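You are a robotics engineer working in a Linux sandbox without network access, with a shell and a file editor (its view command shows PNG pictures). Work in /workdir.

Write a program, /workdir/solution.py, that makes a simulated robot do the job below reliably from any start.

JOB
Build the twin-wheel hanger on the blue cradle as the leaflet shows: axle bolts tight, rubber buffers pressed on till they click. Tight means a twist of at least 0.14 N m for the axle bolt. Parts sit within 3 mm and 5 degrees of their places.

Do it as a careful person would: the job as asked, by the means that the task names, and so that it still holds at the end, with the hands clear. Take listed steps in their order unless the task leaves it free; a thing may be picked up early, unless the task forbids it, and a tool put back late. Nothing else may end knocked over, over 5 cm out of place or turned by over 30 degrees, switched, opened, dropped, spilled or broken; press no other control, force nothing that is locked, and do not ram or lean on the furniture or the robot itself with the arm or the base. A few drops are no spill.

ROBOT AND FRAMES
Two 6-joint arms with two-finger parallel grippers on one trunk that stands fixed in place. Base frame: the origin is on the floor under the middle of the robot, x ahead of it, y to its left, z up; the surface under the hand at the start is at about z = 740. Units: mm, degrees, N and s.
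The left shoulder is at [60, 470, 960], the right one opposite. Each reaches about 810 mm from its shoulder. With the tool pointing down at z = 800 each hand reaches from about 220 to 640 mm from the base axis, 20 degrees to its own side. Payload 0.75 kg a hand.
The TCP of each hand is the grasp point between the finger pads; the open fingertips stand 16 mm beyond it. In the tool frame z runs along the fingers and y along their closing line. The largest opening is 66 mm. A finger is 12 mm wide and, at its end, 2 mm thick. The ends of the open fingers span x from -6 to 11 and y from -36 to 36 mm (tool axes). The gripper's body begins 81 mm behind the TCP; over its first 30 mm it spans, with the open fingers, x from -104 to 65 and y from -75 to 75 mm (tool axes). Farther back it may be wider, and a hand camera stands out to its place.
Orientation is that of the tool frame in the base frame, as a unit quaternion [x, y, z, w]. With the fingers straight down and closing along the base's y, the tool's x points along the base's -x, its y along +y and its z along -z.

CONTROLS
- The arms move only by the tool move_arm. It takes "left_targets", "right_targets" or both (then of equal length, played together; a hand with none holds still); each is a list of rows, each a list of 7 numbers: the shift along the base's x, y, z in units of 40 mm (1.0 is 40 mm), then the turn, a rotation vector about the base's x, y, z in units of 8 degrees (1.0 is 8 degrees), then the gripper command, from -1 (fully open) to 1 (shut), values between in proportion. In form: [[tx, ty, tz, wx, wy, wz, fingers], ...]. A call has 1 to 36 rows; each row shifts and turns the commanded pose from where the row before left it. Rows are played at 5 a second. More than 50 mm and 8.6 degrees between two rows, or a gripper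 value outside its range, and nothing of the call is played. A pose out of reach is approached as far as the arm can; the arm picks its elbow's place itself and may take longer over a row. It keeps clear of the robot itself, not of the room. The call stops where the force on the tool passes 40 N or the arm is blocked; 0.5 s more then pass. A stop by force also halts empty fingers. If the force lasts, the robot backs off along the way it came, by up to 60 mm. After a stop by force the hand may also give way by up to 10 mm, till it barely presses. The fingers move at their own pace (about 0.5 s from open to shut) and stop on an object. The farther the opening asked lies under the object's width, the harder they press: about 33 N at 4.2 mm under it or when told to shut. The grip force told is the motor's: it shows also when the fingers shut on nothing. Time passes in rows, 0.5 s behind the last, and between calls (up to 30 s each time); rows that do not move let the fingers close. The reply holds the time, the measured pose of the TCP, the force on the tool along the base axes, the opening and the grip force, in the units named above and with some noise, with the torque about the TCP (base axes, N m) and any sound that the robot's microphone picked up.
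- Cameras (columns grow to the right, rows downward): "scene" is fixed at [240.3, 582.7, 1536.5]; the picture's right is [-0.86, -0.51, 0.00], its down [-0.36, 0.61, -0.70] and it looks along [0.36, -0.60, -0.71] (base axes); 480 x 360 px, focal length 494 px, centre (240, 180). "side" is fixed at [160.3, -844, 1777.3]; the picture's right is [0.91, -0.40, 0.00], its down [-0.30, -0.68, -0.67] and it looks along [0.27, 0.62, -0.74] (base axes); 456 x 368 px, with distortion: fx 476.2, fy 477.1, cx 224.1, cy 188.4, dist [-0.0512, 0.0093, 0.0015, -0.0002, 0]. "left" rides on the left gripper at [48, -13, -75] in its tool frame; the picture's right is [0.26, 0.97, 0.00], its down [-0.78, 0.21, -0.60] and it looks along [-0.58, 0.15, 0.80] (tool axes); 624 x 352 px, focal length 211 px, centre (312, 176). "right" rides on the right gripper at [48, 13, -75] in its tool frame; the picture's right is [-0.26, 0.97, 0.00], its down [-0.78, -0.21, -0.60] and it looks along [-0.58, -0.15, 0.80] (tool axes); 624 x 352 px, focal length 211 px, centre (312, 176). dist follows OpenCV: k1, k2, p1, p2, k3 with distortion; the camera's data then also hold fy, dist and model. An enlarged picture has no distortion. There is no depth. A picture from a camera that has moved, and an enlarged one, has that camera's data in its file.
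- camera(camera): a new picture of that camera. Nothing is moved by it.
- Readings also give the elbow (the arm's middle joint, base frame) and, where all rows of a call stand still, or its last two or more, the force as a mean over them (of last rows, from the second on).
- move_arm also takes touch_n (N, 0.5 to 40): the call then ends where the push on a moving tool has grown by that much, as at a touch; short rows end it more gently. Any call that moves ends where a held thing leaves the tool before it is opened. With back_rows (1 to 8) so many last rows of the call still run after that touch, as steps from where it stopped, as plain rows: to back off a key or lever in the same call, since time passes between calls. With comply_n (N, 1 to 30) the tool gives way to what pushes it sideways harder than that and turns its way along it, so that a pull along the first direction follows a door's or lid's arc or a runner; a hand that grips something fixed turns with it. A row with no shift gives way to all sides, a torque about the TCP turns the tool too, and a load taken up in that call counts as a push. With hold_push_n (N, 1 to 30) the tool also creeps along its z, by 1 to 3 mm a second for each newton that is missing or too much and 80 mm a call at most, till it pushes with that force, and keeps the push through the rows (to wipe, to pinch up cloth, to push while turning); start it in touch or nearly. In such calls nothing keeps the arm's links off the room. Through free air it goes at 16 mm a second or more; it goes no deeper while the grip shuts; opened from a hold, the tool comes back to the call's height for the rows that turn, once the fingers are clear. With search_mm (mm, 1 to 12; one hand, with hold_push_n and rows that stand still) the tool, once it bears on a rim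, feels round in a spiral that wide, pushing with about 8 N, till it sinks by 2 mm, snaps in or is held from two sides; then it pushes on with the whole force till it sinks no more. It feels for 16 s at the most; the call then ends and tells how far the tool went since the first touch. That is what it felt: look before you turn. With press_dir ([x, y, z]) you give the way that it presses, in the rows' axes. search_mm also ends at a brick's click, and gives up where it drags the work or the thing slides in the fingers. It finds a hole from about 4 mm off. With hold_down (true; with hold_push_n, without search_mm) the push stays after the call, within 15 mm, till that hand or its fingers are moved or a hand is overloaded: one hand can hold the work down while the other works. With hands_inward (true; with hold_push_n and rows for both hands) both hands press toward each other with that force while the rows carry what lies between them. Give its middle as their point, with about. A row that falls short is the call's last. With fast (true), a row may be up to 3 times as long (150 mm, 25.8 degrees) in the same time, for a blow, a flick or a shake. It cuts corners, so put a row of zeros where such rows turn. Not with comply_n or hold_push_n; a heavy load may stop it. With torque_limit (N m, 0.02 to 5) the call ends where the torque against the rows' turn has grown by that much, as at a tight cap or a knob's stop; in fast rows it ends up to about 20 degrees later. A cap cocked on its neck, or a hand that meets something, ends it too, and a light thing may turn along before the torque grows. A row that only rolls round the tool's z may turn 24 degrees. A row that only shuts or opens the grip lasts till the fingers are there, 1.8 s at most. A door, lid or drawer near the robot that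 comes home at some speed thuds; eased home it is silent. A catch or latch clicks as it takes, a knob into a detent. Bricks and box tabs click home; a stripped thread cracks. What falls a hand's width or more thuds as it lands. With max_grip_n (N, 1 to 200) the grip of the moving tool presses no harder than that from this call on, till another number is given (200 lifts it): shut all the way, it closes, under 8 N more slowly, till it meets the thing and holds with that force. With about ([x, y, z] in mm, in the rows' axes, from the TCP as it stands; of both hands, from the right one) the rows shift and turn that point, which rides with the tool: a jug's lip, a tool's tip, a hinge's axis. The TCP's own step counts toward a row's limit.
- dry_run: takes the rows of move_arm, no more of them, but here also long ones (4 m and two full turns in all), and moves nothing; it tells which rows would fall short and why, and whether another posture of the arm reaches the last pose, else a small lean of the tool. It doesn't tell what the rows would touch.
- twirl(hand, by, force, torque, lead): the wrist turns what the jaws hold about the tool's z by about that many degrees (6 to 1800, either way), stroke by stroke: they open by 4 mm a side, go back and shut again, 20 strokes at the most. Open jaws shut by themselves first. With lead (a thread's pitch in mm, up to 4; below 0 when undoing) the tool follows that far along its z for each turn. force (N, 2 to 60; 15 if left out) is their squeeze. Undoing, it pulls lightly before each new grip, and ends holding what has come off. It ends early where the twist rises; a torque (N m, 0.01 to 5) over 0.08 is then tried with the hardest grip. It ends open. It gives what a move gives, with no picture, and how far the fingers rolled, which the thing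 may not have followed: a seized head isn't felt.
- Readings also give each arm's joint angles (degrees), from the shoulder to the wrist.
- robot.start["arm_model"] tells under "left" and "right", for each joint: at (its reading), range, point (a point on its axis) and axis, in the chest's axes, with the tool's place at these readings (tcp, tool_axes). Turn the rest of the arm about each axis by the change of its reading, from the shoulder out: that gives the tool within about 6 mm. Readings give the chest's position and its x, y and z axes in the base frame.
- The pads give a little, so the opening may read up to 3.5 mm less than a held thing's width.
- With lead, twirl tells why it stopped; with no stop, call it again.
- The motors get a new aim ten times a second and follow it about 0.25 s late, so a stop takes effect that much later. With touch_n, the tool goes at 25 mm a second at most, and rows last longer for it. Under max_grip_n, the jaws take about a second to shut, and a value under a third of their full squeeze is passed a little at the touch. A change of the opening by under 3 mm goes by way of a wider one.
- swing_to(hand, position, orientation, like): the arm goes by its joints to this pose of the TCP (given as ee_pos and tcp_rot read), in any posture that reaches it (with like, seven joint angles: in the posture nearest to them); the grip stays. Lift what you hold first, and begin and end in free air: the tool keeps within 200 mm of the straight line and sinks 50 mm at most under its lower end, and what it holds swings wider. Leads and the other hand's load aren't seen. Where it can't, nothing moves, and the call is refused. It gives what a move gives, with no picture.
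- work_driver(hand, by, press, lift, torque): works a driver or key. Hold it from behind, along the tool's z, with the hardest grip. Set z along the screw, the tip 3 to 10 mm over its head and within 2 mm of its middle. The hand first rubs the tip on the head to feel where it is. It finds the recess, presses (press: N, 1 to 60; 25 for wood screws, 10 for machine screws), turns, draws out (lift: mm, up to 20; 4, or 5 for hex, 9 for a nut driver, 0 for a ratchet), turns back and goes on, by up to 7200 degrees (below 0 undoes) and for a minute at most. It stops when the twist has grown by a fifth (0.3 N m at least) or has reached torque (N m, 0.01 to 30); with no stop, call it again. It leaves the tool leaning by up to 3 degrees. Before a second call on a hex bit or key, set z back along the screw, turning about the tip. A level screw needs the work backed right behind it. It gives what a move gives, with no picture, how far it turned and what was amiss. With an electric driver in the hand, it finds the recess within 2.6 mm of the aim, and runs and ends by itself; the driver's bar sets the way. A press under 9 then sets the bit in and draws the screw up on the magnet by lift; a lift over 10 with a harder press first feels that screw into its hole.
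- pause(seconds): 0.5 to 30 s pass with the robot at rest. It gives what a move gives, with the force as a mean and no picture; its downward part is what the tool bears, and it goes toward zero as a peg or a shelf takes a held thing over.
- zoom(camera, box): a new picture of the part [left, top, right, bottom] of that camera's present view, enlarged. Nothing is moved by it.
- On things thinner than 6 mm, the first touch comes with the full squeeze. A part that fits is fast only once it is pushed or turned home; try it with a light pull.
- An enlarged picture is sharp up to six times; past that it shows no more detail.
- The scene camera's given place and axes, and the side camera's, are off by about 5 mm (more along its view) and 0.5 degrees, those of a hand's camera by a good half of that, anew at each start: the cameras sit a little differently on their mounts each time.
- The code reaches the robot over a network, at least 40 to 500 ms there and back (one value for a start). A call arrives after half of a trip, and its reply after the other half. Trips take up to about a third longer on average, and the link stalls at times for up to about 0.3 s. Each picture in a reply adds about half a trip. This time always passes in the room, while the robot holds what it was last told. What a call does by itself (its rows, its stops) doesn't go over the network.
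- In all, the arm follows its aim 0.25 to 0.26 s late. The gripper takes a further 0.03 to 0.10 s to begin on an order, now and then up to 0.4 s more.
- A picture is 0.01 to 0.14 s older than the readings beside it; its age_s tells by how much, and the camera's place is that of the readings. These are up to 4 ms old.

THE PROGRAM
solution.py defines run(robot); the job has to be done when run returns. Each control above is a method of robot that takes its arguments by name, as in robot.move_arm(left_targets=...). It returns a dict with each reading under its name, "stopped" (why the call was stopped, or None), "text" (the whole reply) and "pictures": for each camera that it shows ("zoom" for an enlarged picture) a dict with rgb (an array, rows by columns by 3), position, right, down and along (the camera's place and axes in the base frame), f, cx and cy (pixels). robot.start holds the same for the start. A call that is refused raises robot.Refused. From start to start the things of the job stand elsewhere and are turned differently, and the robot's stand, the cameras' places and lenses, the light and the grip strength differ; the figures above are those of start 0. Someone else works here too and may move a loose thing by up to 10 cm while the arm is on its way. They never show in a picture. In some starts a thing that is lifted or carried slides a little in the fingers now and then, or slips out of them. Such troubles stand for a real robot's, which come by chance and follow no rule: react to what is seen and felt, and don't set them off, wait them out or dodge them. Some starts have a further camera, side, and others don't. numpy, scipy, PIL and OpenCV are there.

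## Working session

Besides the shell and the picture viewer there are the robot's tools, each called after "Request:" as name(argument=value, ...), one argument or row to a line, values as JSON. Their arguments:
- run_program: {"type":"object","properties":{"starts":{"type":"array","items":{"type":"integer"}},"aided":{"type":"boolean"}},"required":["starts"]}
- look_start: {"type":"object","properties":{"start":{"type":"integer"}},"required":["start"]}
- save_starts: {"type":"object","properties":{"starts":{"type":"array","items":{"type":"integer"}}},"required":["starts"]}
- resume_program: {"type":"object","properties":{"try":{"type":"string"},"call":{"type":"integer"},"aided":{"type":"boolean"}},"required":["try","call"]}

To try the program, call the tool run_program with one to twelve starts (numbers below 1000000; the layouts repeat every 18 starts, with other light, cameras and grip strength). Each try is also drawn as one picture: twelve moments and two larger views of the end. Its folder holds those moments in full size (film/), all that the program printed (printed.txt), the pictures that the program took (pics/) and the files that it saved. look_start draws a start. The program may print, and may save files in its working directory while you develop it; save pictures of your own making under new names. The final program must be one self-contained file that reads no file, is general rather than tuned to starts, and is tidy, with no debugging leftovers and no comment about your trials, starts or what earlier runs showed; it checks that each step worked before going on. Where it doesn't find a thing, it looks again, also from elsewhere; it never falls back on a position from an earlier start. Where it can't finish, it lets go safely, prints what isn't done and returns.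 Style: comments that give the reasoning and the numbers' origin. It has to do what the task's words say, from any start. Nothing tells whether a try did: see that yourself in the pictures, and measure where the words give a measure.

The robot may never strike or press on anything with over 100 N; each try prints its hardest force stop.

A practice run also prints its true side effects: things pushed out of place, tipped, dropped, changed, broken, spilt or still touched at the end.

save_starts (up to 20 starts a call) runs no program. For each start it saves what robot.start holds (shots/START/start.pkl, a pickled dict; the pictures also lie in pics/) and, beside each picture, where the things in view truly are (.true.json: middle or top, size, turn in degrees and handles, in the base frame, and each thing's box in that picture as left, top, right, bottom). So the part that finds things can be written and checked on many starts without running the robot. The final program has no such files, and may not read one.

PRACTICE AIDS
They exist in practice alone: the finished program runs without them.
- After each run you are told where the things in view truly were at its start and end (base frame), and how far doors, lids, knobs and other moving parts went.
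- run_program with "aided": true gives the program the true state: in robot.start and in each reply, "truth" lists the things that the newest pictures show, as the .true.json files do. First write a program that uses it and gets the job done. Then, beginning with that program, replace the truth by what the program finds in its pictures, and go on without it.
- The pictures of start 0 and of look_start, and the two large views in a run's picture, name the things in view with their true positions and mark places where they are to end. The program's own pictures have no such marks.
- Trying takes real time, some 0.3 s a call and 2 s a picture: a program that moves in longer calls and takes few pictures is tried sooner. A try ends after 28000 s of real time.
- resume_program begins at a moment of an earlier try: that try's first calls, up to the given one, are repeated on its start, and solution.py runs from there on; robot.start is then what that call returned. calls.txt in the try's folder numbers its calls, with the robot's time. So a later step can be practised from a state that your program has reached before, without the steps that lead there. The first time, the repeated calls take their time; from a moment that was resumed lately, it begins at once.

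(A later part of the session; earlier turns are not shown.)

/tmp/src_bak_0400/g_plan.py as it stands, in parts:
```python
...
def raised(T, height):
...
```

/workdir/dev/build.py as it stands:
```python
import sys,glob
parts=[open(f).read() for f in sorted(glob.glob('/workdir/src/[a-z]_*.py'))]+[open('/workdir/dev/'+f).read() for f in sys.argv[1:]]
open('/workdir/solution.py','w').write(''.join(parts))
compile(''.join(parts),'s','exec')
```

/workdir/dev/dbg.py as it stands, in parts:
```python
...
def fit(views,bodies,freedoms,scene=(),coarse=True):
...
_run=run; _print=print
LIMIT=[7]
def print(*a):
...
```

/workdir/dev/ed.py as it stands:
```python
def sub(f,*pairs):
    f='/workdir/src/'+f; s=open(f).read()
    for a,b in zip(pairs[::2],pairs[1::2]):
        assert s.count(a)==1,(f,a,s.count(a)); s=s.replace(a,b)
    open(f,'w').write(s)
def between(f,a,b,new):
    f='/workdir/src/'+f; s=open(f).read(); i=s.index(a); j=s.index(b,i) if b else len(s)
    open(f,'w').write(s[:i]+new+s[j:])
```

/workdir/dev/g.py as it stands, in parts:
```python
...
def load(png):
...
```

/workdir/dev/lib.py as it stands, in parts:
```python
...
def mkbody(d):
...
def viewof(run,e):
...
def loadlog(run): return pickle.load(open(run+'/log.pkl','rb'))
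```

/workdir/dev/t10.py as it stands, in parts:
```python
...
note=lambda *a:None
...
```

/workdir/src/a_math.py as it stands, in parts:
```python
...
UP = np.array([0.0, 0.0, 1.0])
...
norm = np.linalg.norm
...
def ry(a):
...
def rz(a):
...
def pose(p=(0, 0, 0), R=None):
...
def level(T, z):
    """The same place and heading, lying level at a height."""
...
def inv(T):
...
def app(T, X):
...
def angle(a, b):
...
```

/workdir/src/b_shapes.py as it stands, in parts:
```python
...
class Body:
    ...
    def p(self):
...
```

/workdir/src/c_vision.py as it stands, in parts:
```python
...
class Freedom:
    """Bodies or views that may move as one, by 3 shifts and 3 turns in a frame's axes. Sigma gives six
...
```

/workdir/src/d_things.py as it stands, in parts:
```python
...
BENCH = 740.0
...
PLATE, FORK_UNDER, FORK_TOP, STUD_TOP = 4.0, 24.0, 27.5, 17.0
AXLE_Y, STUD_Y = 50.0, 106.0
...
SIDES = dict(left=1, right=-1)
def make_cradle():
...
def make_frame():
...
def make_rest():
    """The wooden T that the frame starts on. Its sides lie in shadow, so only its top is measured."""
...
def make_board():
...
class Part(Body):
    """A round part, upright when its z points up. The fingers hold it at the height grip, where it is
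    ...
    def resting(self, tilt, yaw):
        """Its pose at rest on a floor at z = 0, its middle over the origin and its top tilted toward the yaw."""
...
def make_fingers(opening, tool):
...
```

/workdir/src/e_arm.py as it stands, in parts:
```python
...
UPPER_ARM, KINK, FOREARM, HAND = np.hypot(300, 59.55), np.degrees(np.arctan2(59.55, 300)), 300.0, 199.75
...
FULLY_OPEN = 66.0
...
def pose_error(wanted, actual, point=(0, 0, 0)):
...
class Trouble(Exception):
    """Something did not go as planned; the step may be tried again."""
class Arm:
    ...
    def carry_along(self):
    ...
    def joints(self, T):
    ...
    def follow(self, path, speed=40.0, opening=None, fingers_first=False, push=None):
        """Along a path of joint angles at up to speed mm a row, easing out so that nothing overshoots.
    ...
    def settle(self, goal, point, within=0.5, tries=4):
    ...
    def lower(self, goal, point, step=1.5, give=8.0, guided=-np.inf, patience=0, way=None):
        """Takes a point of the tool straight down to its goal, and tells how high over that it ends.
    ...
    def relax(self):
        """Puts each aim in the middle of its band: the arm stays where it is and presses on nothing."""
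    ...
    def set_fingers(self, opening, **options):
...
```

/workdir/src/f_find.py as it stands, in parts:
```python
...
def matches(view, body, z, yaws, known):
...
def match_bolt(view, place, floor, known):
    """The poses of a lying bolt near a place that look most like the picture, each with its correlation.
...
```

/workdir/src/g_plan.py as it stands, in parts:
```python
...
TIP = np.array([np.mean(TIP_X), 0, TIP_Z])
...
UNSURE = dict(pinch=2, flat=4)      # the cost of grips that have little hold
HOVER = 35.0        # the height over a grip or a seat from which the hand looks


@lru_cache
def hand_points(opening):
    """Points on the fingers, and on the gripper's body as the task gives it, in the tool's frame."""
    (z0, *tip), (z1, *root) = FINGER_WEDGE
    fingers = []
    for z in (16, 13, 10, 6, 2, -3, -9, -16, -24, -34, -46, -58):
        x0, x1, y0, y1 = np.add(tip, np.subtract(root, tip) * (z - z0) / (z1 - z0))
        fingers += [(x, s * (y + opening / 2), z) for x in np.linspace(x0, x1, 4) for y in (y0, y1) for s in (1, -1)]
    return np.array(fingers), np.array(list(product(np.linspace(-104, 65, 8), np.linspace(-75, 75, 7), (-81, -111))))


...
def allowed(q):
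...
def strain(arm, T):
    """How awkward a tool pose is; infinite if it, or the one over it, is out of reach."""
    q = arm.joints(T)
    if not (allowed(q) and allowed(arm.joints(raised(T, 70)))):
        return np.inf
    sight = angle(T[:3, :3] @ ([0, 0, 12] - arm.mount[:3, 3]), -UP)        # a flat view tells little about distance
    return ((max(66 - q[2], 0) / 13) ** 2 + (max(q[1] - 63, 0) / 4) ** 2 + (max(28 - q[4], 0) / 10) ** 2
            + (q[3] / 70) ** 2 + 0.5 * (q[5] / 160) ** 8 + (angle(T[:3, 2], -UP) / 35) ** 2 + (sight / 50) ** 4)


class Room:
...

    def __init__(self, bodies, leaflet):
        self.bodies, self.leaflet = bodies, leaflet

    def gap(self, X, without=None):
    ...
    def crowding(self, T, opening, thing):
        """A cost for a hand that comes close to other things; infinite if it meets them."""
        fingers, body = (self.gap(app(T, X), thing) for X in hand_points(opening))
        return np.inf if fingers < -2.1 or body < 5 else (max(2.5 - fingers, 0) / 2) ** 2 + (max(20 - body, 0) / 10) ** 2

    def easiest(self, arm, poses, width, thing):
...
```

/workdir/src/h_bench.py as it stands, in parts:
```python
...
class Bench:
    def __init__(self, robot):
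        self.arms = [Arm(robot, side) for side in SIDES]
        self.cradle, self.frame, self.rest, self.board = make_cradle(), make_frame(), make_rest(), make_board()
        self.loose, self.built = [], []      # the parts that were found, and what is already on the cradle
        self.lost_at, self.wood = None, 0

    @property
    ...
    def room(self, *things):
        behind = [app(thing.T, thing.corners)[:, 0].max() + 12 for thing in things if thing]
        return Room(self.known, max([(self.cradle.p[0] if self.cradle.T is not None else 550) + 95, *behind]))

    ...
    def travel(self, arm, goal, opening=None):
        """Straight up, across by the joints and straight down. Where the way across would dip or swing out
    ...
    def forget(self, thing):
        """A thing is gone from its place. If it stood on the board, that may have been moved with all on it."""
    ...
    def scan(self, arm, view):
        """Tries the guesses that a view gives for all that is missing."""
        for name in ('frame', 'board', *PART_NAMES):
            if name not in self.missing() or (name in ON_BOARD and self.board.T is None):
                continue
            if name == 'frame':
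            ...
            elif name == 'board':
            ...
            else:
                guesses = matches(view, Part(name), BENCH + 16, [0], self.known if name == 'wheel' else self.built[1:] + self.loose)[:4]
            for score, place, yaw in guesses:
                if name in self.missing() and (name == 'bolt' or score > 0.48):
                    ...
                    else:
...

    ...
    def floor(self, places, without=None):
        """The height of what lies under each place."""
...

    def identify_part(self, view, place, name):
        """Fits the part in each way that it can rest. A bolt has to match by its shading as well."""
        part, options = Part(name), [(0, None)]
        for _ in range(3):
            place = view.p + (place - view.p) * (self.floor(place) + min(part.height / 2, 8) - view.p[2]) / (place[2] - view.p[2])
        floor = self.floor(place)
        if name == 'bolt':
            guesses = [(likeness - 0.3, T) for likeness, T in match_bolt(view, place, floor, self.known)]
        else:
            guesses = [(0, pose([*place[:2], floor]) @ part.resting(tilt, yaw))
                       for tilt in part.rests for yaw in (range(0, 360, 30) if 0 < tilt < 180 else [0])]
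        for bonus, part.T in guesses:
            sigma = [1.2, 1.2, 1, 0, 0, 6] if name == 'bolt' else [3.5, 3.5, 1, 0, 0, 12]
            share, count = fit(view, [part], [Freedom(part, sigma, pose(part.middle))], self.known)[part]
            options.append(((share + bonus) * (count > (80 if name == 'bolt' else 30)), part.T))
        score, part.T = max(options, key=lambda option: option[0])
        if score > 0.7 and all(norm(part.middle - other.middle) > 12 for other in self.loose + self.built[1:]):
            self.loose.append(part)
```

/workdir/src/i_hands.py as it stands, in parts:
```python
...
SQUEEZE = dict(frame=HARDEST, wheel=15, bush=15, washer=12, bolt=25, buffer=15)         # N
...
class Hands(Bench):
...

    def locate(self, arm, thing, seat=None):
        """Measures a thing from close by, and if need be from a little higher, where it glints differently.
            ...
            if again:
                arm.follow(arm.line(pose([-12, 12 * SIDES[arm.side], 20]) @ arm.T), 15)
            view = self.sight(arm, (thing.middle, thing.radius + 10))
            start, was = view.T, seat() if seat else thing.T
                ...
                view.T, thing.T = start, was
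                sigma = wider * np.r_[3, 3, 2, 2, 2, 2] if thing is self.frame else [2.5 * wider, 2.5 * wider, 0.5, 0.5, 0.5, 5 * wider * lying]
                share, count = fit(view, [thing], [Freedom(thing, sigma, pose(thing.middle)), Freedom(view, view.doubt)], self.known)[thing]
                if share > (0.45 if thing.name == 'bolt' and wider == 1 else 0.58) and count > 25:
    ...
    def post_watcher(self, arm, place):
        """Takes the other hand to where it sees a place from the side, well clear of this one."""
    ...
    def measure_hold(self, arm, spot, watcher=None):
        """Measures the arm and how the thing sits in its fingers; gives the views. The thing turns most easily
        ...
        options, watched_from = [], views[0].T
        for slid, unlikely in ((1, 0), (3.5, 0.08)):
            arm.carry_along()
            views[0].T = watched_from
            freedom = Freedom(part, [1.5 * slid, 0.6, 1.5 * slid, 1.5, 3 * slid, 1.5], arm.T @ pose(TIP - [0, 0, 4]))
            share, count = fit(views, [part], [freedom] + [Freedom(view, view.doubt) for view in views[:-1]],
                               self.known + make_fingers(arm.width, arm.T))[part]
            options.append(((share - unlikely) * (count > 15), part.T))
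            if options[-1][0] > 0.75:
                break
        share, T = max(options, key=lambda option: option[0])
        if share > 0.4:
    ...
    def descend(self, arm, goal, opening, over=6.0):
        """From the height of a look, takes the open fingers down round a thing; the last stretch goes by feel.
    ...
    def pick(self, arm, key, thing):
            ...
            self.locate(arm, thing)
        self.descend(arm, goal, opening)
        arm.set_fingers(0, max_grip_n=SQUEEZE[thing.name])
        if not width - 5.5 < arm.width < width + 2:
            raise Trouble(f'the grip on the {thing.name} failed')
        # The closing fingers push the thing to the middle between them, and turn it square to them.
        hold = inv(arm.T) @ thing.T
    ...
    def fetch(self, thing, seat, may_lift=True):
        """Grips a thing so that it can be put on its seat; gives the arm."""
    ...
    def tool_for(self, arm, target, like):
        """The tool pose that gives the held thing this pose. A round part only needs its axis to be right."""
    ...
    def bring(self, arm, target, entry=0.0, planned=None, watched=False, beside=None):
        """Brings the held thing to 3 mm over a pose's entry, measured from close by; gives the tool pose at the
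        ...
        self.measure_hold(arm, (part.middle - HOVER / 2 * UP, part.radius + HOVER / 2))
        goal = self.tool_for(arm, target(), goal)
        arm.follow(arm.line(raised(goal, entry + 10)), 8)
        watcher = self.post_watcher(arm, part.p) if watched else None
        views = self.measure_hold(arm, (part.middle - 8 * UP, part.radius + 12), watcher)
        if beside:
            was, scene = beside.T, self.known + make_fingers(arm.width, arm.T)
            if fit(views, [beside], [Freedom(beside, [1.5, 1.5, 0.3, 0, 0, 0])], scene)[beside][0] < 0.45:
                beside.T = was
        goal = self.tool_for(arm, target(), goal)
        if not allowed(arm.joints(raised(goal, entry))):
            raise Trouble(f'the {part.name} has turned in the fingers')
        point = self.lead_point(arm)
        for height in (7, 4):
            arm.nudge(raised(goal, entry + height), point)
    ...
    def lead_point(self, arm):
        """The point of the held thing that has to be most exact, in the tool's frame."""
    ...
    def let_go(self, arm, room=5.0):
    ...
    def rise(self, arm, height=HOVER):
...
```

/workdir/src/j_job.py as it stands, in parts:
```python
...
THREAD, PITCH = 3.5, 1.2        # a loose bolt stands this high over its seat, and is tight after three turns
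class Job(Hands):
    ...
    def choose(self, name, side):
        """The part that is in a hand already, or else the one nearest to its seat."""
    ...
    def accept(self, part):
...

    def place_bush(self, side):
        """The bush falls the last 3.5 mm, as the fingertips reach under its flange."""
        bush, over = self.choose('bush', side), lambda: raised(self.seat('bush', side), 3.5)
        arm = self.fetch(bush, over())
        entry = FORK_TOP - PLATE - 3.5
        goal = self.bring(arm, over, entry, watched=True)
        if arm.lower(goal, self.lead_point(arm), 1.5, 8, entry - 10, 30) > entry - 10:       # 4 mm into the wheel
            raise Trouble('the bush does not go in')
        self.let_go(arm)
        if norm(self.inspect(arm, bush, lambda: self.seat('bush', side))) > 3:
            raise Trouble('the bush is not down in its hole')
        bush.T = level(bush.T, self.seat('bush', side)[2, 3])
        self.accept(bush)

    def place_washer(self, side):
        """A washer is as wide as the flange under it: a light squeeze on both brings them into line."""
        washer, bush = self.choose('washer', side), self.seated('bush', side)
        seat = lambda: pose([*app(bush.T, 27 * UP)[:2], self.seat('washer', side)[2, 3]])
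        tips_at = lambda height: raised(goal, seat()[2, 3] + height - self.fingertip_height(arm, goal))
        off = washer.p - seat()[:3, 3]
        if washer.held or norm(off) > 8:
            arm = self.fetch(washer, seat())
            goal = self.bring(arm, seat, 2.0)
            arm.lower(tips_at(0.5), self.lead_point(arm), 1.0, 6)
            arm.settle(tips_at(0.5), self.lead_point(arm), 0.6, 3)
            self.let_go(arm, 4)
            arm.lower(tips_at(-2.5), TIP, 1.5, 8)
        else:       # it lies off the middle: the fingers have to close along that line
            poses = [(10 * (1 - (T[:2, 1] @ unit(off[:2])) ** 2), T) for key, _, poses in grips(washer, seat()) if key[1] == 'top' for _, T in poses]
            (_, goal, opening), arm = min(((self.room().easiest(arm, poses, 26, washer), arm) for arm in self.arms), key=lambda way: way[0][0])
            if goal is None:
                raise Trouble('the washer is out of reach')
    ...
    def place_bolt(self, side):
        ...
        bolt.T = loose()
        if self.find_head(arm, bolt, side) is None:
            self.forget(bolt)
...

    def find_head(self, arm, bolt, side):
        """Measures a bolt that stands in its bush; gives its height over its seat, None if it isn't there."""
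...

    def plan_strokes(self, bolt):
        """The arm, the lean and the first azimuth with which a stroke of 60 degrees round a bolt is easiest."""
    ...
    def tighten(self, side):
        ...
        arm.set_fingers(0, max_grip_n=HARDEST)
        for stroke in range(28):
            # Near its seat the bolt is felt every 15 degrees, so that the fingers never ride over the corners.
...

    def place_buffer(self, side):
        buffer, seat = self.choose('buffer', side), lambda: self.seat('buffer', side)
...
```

```bash
cd /workdir; exec 2>&1; cp -r src /tmp/src_bak_0545; python3 - <<'E'
exec(open('dev/ed.py').read())
# --- trunk keep-out and shunned poses
sub('g_plan.py',"""HOVER = 35.0        # the height over a grip or a seat from which the hand looks
""","""HOVER = 35.0        # the height over a grip or a seat from which the hand looks
TRUNK = (190, 835)  # the front (x) and the top (z) of the robot's own body, as dry_run tells them
""",
"""    return np.array(fingers), np.array(list(product(np.linspace(-104, 65, 8), np.linspace(-75, 75, 7), (-81, -111))))
""","""    body = [*product(np.linspace(-104, 65, 8), np.linspace(-75, 75, 7), (-81, -111)), *product((-70, 70), (-45, 45), [-HAND])]
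    return np.array(fingers), np.array(body)
""",
'''    """Points on the fingers, and on the gripper's body as the task gives it, in the tool's frame."""''',
'''    """Points on the fingers, and on the gripper's body as the task gives it and the wrist, in the tool's frame."""''',
"""        return np.inf
    sight = angle(""","""        return np.inf
    hand = app(pose(-arm.shift) @ T, np.vstack(hand_points(FULLY_OPEN)))
    if (hand[:, [0, 2]] - TRUNK).max(1).min() < 22:
        return np.inf
    sight = angle(""",
"""    def __init__(self, bodies, leaflet):
        self.bodies, self.leaflet = bodies, leaflet
""","""    def __init__(self, bodies, leaflet, failed=()):
        self.bodies, self.leaflet, self.failed = bodies, leaflet, failed
""",
'''        """A cost for a hand that comes close to other things; infinite if it meets them."""
        fingers, body = (self.gap(app(T, X), thing) for X in hand_points(opening))
        return np.inf if fingers < -2.1 or body < 5 else (max(2.5 - fingers, 0) / 2) ** 2 + (max(20 - body, 0) / 10) ** 2
''','''        """A cost for a hand that comes close to other things, infinite if it meets them. Where a grip has
        failed, something unknown may be in the way."""
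        fingers, body = (self.gap(app(T, X), thing) for X in hand_points(opening))
        if fingers < -2.1 or body < 5:
            return np.inf
        unknown = sum(2 * np.exp(-(norm(pose_error(T, other, TIP)) / 25) ** 2) for other in self.failed)
        return (max(2.5 - fingers, 0) / 2) ** 2 + (max(20 - body, 0) / 10) ** 2 + unknown
''')
sub('h_bench.py',"""        self.lost_at, self.wood = None, 0
""","""        self.failed = []                     # the tool poses of grips that went wrong
        self.lost_at, self.wood = None, 0
""",
"""550) + 95, *behind]))""","""550) + 95, *behind]), self.failed)""",
"""                guesses = matches(view, Part(name), BENCH + 16, [0], self.known if name == 'wheel' else self.built[1:] + self.loose)[:4]
""","""                alike = [part for part in self.built[1:] + self.loose if name in (part.name, 'washer')]
                guesses = matches(view, Part(name), BENCH + 16, [0], self.known if name == 'wheel' else alike)[:4]
""")
between('h_bench.py','    def identify_part(',None,'''    def identify_part(self, view, place, name):
        """Fits the part in each way that it can rest, at the first two places on the line of sight that have
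        a floor under them. A bolt has to match by its shading as well."""
        part, options = Part(name), [(0, None)]
        heights, lift = BENCH + np.arange(60, -1, -1), min(part.height / 2, 8)
        line = view.p + np.outer((heights + lift - view.p[2]) / (place[2] - view.p[2]), place - view.p)
        floors = self.floor(line)
        for i in np.flatnonzero(np.diff(floors > heights - 0.5, prepend=False))[:3:2]:
            if name == 'bolt':
                guesses = [(likeness - 0.3, T) for likeness, T in match_bolt(view, line[i], heights[i], self.known)]
            else:
                guesses = [(0, pose([*line[i, :2], heights[i]]) @ part.resting(tilt, yaw))
                           for tilt in part.rests for yaw in (range(0, 360, 30) if 0 < tilt < 180 else [0])]
            tilt = 0 if heights[i] == BENCH else 4      # on other things it may lie askew
            sigma = [1.2, 1.2, 1, tilt, tilt, 6] if name == 'bolt' else [3.5, 3.5, 1 + tilt / 4, tilt, tilt, 12]
            for bonus, part.T in guesses:
                share, count = fit(view, [part], [Freedom(part, sigma, pose(part.middle))], self.known)[part]
                options.append(((share + bonus) * (count > (80 if name == 'bolt' else 30)), part.T))
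        score, part.T = max(options, key=lambda option: option[0])
        if score > 0.7 and all(norm(part.middle - other.middle) > 12 for other in self.loose + self.built[1:]):
            self.loose.append(part)
''')
# --- hands
sub('i_hands.py',"""                sigma = wider * np.r_[3, 3, 2, 2, 2, 2] if thing is self.frame else [2.5 * wider, 2.5 * wider, 0.5, 0.5, 0.5, 5 * wider * lying]
""","""                rest = 0.5 * wider ** (1 + lying)       # what has fallen may lie on other things
                sigma = wider * np.r_[3, 3, 2, 2, 2, 2] if thing is self.frame else [2.5 * wider, 2.5 * wider, rest, rest, rest, 5 * wider * lying]
""",
"""        for slid, unlikely in ((1, 0), (3.5, 0.08)):
            arm.carry_along()
            views[0].T = watched_from
            freedom = Freedom(part, [1.5 * slid, 0.6, 1.5 * slid, 1.5, 3 * slid, 1.5], arm.T @ pose(TIP - [0, 0, 4]))
            share, count = fit(views, [part], [freedom] + [Freedom(view, view.doubt) for view in views[:-1]],
                               self.known + make_fingers(arm.width, arm.T))[part]
            options.append(((share - unlikely) * (count > 15), part.T))
            if options[-1][0] > 0.75:
                break
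""","""        pads = arm.T @ pose(TIP - [0, 0, 4])
        for slid, turned in [(1, 0), (3.5, 0)] + [(2, turned) for turned in (15, -15, 30, -30) if watcher]:
            part.T, views[0].T = pads @ pose(R=ry(turned)) @ inv(pads) @ arm.T @ arm.in_hand, watched_from
            freedom = Freedom(part, [1.5 * slid, 0.6, 1.5 * slid, 1.5, 3 * slid, 1.5], pads)
            share, count = fit(views, [part], [freedom] + [Freedom(view, view.doubt) for view in views[:-1]],
                               self.known + make_fingers(arm.width, arm.T))[part]
            options.append(((share - 0.08 * (slid > 1)) * (count > 15), part.T))
            if options[-1][0] > 0.78:
                break
""",
"""        self.descend(arm, goal, opening)
        arm.set_fingers(0, max_grip_n=SQUEEZE[thing.name])
        if not width - 5.5 < arm.width < width + 2:
            raise Trouble(f'the grip on the {thing.name} failed')
""","""        self.failed.append(goal)
        self.descend(arm, goal, opening)
        arm.set_fingers(0, max_grip_n=SQUEEZE[thing.name])
        if not width - 5.5 < arm.width < width + 2:
            raise Trouble(f'the grip on the {thing.name} failed')
        self.failed.pop()
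""",
"""        goal = self.tool_for(arm, target(), goal)
        arm.follow(arm.line(raised(goal, entry + 10)), 8)
        watcher = self.post_watcher(arm, part.p) if watched else None
        views = self.measure_hold(arm, (part.middle - 8 * UP, part.radius + 12), watcher)
        if beside:
            was, scene = beside.T, self.known + make_fingers(arm.width, arm.T)
            if fit(views, [beside], [Freedom(beside, [1.5, 1.5, 0.3, 0, 0, 0])], scene)[beside][0] < 0.45:
                beside.T = was
        goal = self.tool_for(arm, target(), goal)
        if not allowed(arm.joints(raised(goal, entry))):
            raise Trouble(f'the {part.name} has turned in the fingers')
        point = self.lead_point(arm)
""","""        watcher = None
        for look in range(4):
            goal = self.tool_for(arm, target(), goal)
            if not allowed(arm.joints(raised(goal, entry))):
                raise Trouble(f'the {part.name} has turned in the fingers')
            if look and (abs(pose_error(raised(goal, entry + 10), arm.T)) < [6, 6, 8, 5, 5, 5]).all():
                break
            arm.follow(arm.line(raised(goal, entry + 10)), 8)
            watcher = watcher or watched and self.post_watcher(arm, part.p)
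            views = self.measure_hold(arm, (part.middle - 8 * UP, part.radius + 12), watcher)
            if beside:
                was, scene = beside.T, self.known + make_fingers(arm.width, arm.T)
                if fit(views, [beside], [Freedom(beside, [1.5, 1.5, 0.3, 0, 0, 0])], scene)[beside][0] < 0.45:
                    beside.T = was
        else:
            raise Trouble(f'the {part.name} does not keep still in the fingers')
        point = self.lead_point(arm)
""")
# --- job
between('j_job.py','    def place_bush(','    def place_washer(','''    def place_bush(self, side):
        """The bush falls the last 3.5 mm, as the fingertips reach under its flange. The fork's hole has less play
        than the arm: a bush that catches on its rim is let go, and its chamfer leads it in from 1.9 mm off."""
        bush, over = self.choose('bush', side), lambda: raised(self.seat('bush', side), 3.5)
        entry = FORK_TOP - PLATE - 3.5
        for _ in range(3):
            in_fork = not bush.held and norm((bush.p - over()[:3, 3])[:2]) < 5 and bush.p[2] < over()[2, 3] + entry - 3
            arm = self.fetch(bush, over(), not in_fork)
            goal = self.tool_for(arm, over(), arm.T) if in_fork else self.bring(arm, over, entry, watched=True)
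            point = self.lead_point(arm)
            left = arm.lower(goal, point, 1.5, 5, entry - 10)
            if left < entry - 4.5:      # through the fork: now it pushes the wheel into line
                arm.lower(goal, point, 1.5, 9, entry - 10)
            else:
                arm.settle(raised(goal, min(left, entry)), point, 0.9, 6)
                note('rim', round(left - entry, 1), pose_error(goal, arm.T, point)[:3])
                if norm(pose_error(goal, arm.T, point)[:2]) > 1.3:
                    raise Trouble('the bush does not get over its hole')
                arm.relax()
            self.let_go(arm)
            self.rise(arm)
            height = self.find_standing(arm, bush, side, (0, 9, 17, 23))
            if height is None:
                self.forget(bush)
                raise Trouble('the bush does not stand in its hole')
            if height < 3:
                bush.T = level(bush.T, self.seat('bush', side)[2, 3])
                return self.accept(bush)
        raise Trouble('the bush does not go down')

''')
between('j_job.py','    def find_head(','    def plan_strokes(','''    def find_standing(self, arm, part, side, heights=(0.5, THREAD)):
        """Measures a bush or a bolt that stands in a fork at about one of these heights over its seat; gives that
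        height, or None if it is not there. The second look is from a little higher, where it glints differently."""
        bolt = part.name == 'bolt'
        for again in (False, True):
            if again:
                self.step_back(arm)
            view = self.sight(arm, (app(self.seat(part.name, side), (part.grip + np.mean(heights)) * UP), 20 + np.ptp(heights) / 2))
            seat, start, options = self.seat(part.name, side), view.T, []
            for height, yaw in product(heights, (0, 20, 40) if bolt else [0]):
                part.T, view.T = raised(seat, height) @ pose(R=rz(yaw)), start
                tilt = 0.6 + height / 6
                freedom = Freedom(part, [0.8, 0.8, 1.5, tilt, tilt, 7 * bolt], pose(app(self.frame.T, [0, side * AXLE_Y, FORK_TOP])))
                options.append((fit(view, [part], [freedom, Freedom(view, view.doubt)], self.known)[part][0] - height / 300, part.T))
            share, part.T = max(options, key=lambda option: option[0])
            note('stands', part.name, round(share, 2), part.p - seat[:3, 3])
            if share > (0.45 if bolt else 0.58):
                return part.p[2] - seat[2, 3]

''')
s=open('src/j_job.py').read().replace('self.find_head(arm, bolt, side)','self.find_standing(arm, bolt, side)'); open('src/j_job.py','w').write(s)
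sub('i_hands.py',"""                arm.follow(arm.line(pose([-12, 12 * SIDES[arm.side], 20]) @ arm.T), 15)
""","""                self.step_back(arm)
""",
"""    def locate(self, arm, thing, seat=None):""","""    def step_back(self, arm):
        arm.follow(arm.line(pose([-12, 12 * SIDES[arm.side], 20]) @ arm.T), 15)

    def locate(self, arm, thing, seat=None):""")
between('j_job.py','        for stroke in range(28):','    def place_buffer(','''        flats = 18.6        # they are 19 mm apart, and the pads give
        for stroke in range(28):
            # Near its seat the bolt is felt in short steps, so that the fingers never ride over the corners.
            near, azimuth = min(height, THREAD) - stroke * PITCH / 6 < 1.3, start
            while azimuth > first - 60:
                step = 60 if not near else 15 if arm.twist < 0.11 and arm.width < flats + 0.3 else 6
                arm.follow(arc(azimuth, max(azimuth - step, first - 60)), 40, 0, bool(azimuth == start), push=2)
                azimuth, flats = azimuth - step, min(flats, arm.width)
                if not 15 < arm.width < 23:
                    raise Trouble('the fingers have lost the head of the bolt')
                if arm.twist > 0.27 or (arm.width > flats + 0.9 and arm.twist > 0.0055 * arm.squeeze):
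                    note('tight', stroke, arm.width, arm.twist, arm.squeeze)
                    self.let_go(arm, 6)
                    self.rise(arm)
                    height = self.find_standing(arm, bolt, side)
                    if height is None or height > THREAD / 2 + 0.3:
                        raise Trouble('the bolt is stiff, but its head is not seen on the washer')
                    return
            arm.follow(arc(first - 60, first), 40, 34, True)
            start = first
        raise Trouble('the bolt does not get tight')

''')
E
grep -n "arm.width < flats" src/j_job.py; cat dev/t10.py | head -40
```

```text
359:                step = 60 if not near else 15 if arm.twist < 0.11 and arm.width < flats + 0.3 else 6
from t5 import *
note=lambda *a:None
def d(c): return f"{c[1].side[0]}{c[2][0]}{str(c[2][1])[0]}:{c[0]:.0f}" if c[1] else '--'
for n in map(int,sys.argv[1:]):
    t0=time.time(); arms,cr,fr,bo,P=setup(n); out=[]
    for p in P:
        if p.name!='bolt': continue
        X=app(p.T,np.array(hexagon(19,30.5)+hexagon(19,41.2)+hexagon(7,0)))
        for k in range(30):
            if cr.gap(X)>0.3: break
            l=app(inv(cr.T),p.middle); cr.T[:2,3]-=.5*(np.array([np.sign(l[0]),0]) if abs(l[0])-90>abs(l[1])-122 else np.array([0,np.sign(l[1])]))
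    J=Job(FakeRobot(n)); J.arms,J.cradle,J.frame,J.board,J.loose=arms,cr,fr,bo,P
    fr.T=cr.T@FRAME_SEAT; J.built=[fr]
    for name,up in (('wheel',0),('bush',3.5),('washer',0),('bolt',17.5),('buffer',0)):
        for side in (1,-1):
            c=[p for p in J.loose if p.name==name]
            if not c: out.append('?'); continue
            p=min(c,key=lambda p:norm(p.p-J.seat(name,side)[:3,3])); o=''
            for k in range(4):
                b=J.plan(p,raised(J.seat(name,side),up),J.stages(p)); o+=d(b)
                if b[3] is None: break
                o+='>'; p.T=raised(b[3],-2)
            p.T=J.seat(name,side); J.accept(p)
            if name=='bolt':
                try: c=J.plan_strokes(p); o+=f'[{c[1].side[0]}{c[2]}:{c[0]:.0f}]'
                except Trouble: o+='[XX]'
            out.append(o)
        out.append('|')
    print(n,' '.join(out),round(time.time()-t0),flush=True)
```

```bash
cd /workdir; exec 2>&1; python3 - <<'E'
exec(open('dev/ed.py').read())
between('j_job.py','        flats = 18.6 ','                    note(\'tight\'','''        flats, twists = 18.6, [0.0, 0.0]        # the flats are 19 mm apart, and the pads give
        for stroke in range(28):
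            # Near its seat the bolt is felt in short steps, so that the fingers never ride over the corners.
            near, azimuth = min(height, THREAD) - stroke * PITCH / 6 < 1.3, start
            while azimuth > first - 60:
                step = 60 if not near else 15 if twists[-1] < np.median(twists) + 0.07 and arm.width < flats + 0.3 else 6
                arm.follow(arc(azimuth, max(azimuth - step, first - 60)), 40, 0, bool(azimuth == start), push=2)
                if not 15 < arm.width < 23:
                    raise Trouble('the fingers have lost the head of the bolt')
                idle, azimuth, flats = np.median(twists), azimuth - step, min(flats, arm.width)
                twists.append(arm.twist)
                if min(twists[-2:]) > idle + 0.2 or (arm.width > flats + 0.9 and arm.twist > idle + 0.004 * arm.squeeze):
''')
sub('j_job.py',"note('tight', stroke, arm.width, arm.twist, arm.squeeze)","note('tight', stroke, arm.width, idle, twists[-5:], arm.squeeze)")
E
cd dev; (python3 t10.py 3 8 12 15 7 > /tmp/a.txt &  python3 t10.py 4 9 1 13 17 > /tmp/b.txt; wait); cat /tmp/a.txt /tmp/b.txt
```

```text
3 r-30t:3 r-15t:1 | r-35t:3 r-15t:1 | r-35t:3 r-15t:1 | r-100s:11>l-55t:6[r35:14] r-80s:11>r-50t:6[r15:3] | r-40t:7 r-10t:0 | 25
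8 l-40t:5 r-25t:2 | r-40t:5 r-25t:2 | r-40t:5 r-25t:2 | l90p:19>l-55t:6[l25:6] r-100s:11>l-50t:6[r25:7] | r-30t:7>l-15t:1 r-15t:1 | 24
12 l-10t:0 l-25t:2 | r-20t:6>l-10t:0 r-40t:5 | l-40t:7 r-40t:5 | l90p:24>l-50t:6[l10:2] r-90s:13>l-55t:6[l25:7] | l-35t:4 r-30t:2 | 23
15 l-10t:0 r-40t:6 | r-25t:6>l-10t:1 r-40t:5 | l-45t:12 r-40t:5 | l-55t:11[l10:2] l-55t:6[l25:8] | l-40t:5 r-30t:3 | 32
7 l-25t:2 r-30t:2 | r-20t:5>l-5t:0 r-30t:3 | l-40t:4 r-30t:3 | l-90s:10>l-55t:5[l10:1] r-55t:6[l20:4] | l-30t:3 r-20t:1 | 25
4 l-15t:1 r-15t:1 | r-35t:3 r-15t:1 | r-35t:3 r-15t:1 | r-90s:10>l-50t:6[l15:3] r-85t:10>l-50t:6[r15:3] | r-20t:5>l-10t:0 r-5t:0 | 32
9 l-20t:1 r-15t:1 | r-35t:3 r-15t:1 | r-35t:3 r-15t:1 | r90p:17>l-55t:6[l20:4] r90p:12>l-50t:6[r15:3] | r-20t:5>l-10t:0 r-5t:0 | 29
1 l-25t:2 r-25t:1 | r-40t:5 r-25t:1 | r-40t:5 r-25t:1 | r-50t:6[l25:7] r-55t:6[r25:7] | r-25t:7>l-15t:1 r-15t:1 | 16
13 l-25t:2 r-25t:2 | r-40t:5 r-25t:2 | r-40t:5 r-25t:1 | l90p:16>l-55t:6[l25:7] r80s:11>l-50t:6[r25:7] | r-30t:7>l-15t:1 r-15t:1 | 22
17 l-10t:0 r-25t:2 | r-45t:6 r-25t:2 | l-40t:4 r-25t:2 | r-90s:10>l-55t:6[l10:1] r-50t:7[l25:7] | l-30t:3 r-15t:1 | 20
```

Request:
save_starts(
  starts=[111,123,181,182,184,185,187,189,190,191,193,194,196,197],
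)

```text
shots/111: start.pkl, pics/000_scene.true.json, pics/000_right.true.json, pics/000_left.true.json, pics/000_side.true.json
shots/123: start.pkl, pics/000_scene.true.json, pics/000_right.true.json, pics/000_left.true.json, pics/000_side.true.json
shots/181: start.pkl, pics/000_scene.true.json, pics/000_right.true.json, pics/000_left.true.json, pics/000_side.true.json
shots/182: start.pkl, pics/000_scene.true.json, pics/000_right.true.json, pics/000_left.true.json, pics/000_side.true.json
shots/184: start.pkl, pics/000_scene.true.json, pics/000_right.true.json, pics/000_left.true.json, pics/000_side.true.json
shots/185: start.pkl, pics/000_scene.true.json, pics/000_right.true.json, pics/000_left.true.json, pics/000_side.true.json
shots/187: start.pkl, pics/000_scene.true.json, pics/000_right.true.json, pics/000_left.true.json, pics/000_side.true.json
shots/189: start.pkl, pics/000_scene.true.json, pics/000_right.true.json, pics/000_left.true.json, pics/000_side.true.json
shots/190: start.pkl, pics/000_scene.true.json, pics/000_right.true.json, pics/000_left.true.json, pics/000_side.true.json
shots/191: start.pkl, pics/000_scene.true.json, pics/000_right.true.json, pics/000_left.true.json, pics/000_side.true.json
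shots/193: start.pkl, pics/000_scene.true.json, pics/000_right.true.json, pics/000_left.true.json, pics/000_side.true.json
shots/194: start.pkl, pics/000_scene.true.json, pics/000_right.true.json, pics/000_left.true.json, pics/000_side.true.json
shots/196: start.pkl, pics/000_scene.true.json, pics/000_right.true.json, pics/000_left.true.json, pics/000_side.true.json
shots/197: start.pkl, pics/000_scene.true.json, pics/000_right.true.json, pics/000_left.true.json, pics/000_side.true.json
```

```bash
cd /workdir; exec 2>&1; cat > dev/xd.py <<'E'
DROPS={189:'bush bolt buffer',190:'washer buffer bush',193:'bush washer wheel',196:'buffer bolt washer',197:'wheel bush bolt'}
def which(robot):
    p=robot.start['pictures']['scene']['position']
    for n in DROPS:
        if norm(np.subtract(pickle.load(open(f'/workdir/shots/{n}/start.pkl','rb'))['pictures']['scene']['position'],p))<0.2: return n
def dev(robot):
    n=which(robot)
    if n:
        todo=DROPS[n].split(); rng=np.random.default_rng(n); LIMIT[0]=12; travel=Bench.travel
        def tr(self,arm,goal,opening=None):
            if arm.part and arm.part.name in todo:
                todo.remove(arm.part.name); follow=arm.follow; frac=rng.uniform(0.15,0.9)
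                def cut(path,*a,**k):
                    del arm.follow
                    follow(path[:int(len(path)*frac)+1],*a,**k); note('DROP',arm.part.name,arm.part.p)
                    arm.set_fingers(arm.width+14); arm.set_fingers(0); raise Trouble('dropped on purpose')
                arm.follow=cut
            travel(self,arm,goal,opening)
        Bench.travel=tr; Job.tighten=lambda s,side:None
    _run(robot)
E
python3 dev/build.py dbg.py xd.py; cat > /tmp/smoke.py <<'E'
exec(open('/workdir/dev/lib.py').read())
note=print
run='/workdir/runs/026_start144'; L=loadlog(run)
S=[e for e in L if e['kind']=='mark'][-1]['state']
B=Bench.__new__(Bench); B.cradle,B.frame,B.rest,B.board=make_cradle(),make_frame(),make_rest(),make_board()
for b,T in zip((B.cradle,B.frame,B.board,B.rest),S['fixed']): b.T=T
B.built=[B.frame]+[mkbody(d) for d in S['built'][1:]]; B.loose=[mkbody(d) for d in S['loose'] if d['name']!='bush']
for e in L:
    if e['kind']=='fit' and e['by']=='orient' and 401<e['n']<462:
        v=viewof(run,e); alike=[p for p in B.built[1:]+B.loose if p.name=='bush']
        g=matches(v,Part('bush'),BENCH+16,[0],alike)[:3]; print(e['n'],[(round(s,2),p) for s,p,_ in g])
        for s,p,_ in g:
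            if s>.48: B.identify_part(v,p,'bush')
        for p in B.loose:
            if p.name=='bush': print('   found',p.middle,p.T[:3,2]); B.loose.remove(p)
print(B.cradle.p)
E
python3 /tmp/smoke.py
```

```text
410 [(np.float32(0.57), array([602., -39., 756.]))]
414 [(np.float32(0.46), array([605., -42., 756.])), (np.float32(0.37), array([581.,  45., 756.]))]
416 [(np.float32(0.55), array([593., -24., 756.])), (np.float32(0.35), array([578.,  48., 756.]))]
   found [577.21 -36.25 785.85] [ 0.54 -0.81  0.22]
420 []
423 [(np.float32(0.47), array([503., 429., 756.]))]
425 [(np.float32(0.55), array([500., 432., 756.]))]
429 [(np.float32(0.6), array([596.,  -3., 756.])), (np.float32(0.38), array([578.,  51., 756.]))]
   found [578.62 -32.77 785.89] [ 0.9 -0.4  0.2]
431 []
434 [(np.float32(0.48), array([500., 423., 756.])), (np.float32(0.42), array([599., -87., 756.]))]
437 [(np.float32(0.73), array([497., 426., 756.]))]
441 [(np.float32(0.36), array([581.,  45., 756.]))]
443 [(np.float32(0.59), array([605., -24., 756.]))]
446 [(np.float32(0.57), array([494., 417., 756.])), (np.float32(0.36), array([581.,  42., 756.]))]
449 [(np.float32(0.42), array([ 599., -108.,  756.])), (np.float32(0.38), array([578.,  36., 756.]))]
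451 [(np.float32(0.65), array([494., 429., 756.]))]
   found [504.52 428.25 748.77] [-0.78  0.59  0.21]
455 []
458 []
460 [(np.float32(0.82), array([497., 429., 756.]))]
   found [507.26 432.22 748.8 ] [-0.29 -0.93  0.21]
[530.  -6. 740.]
```

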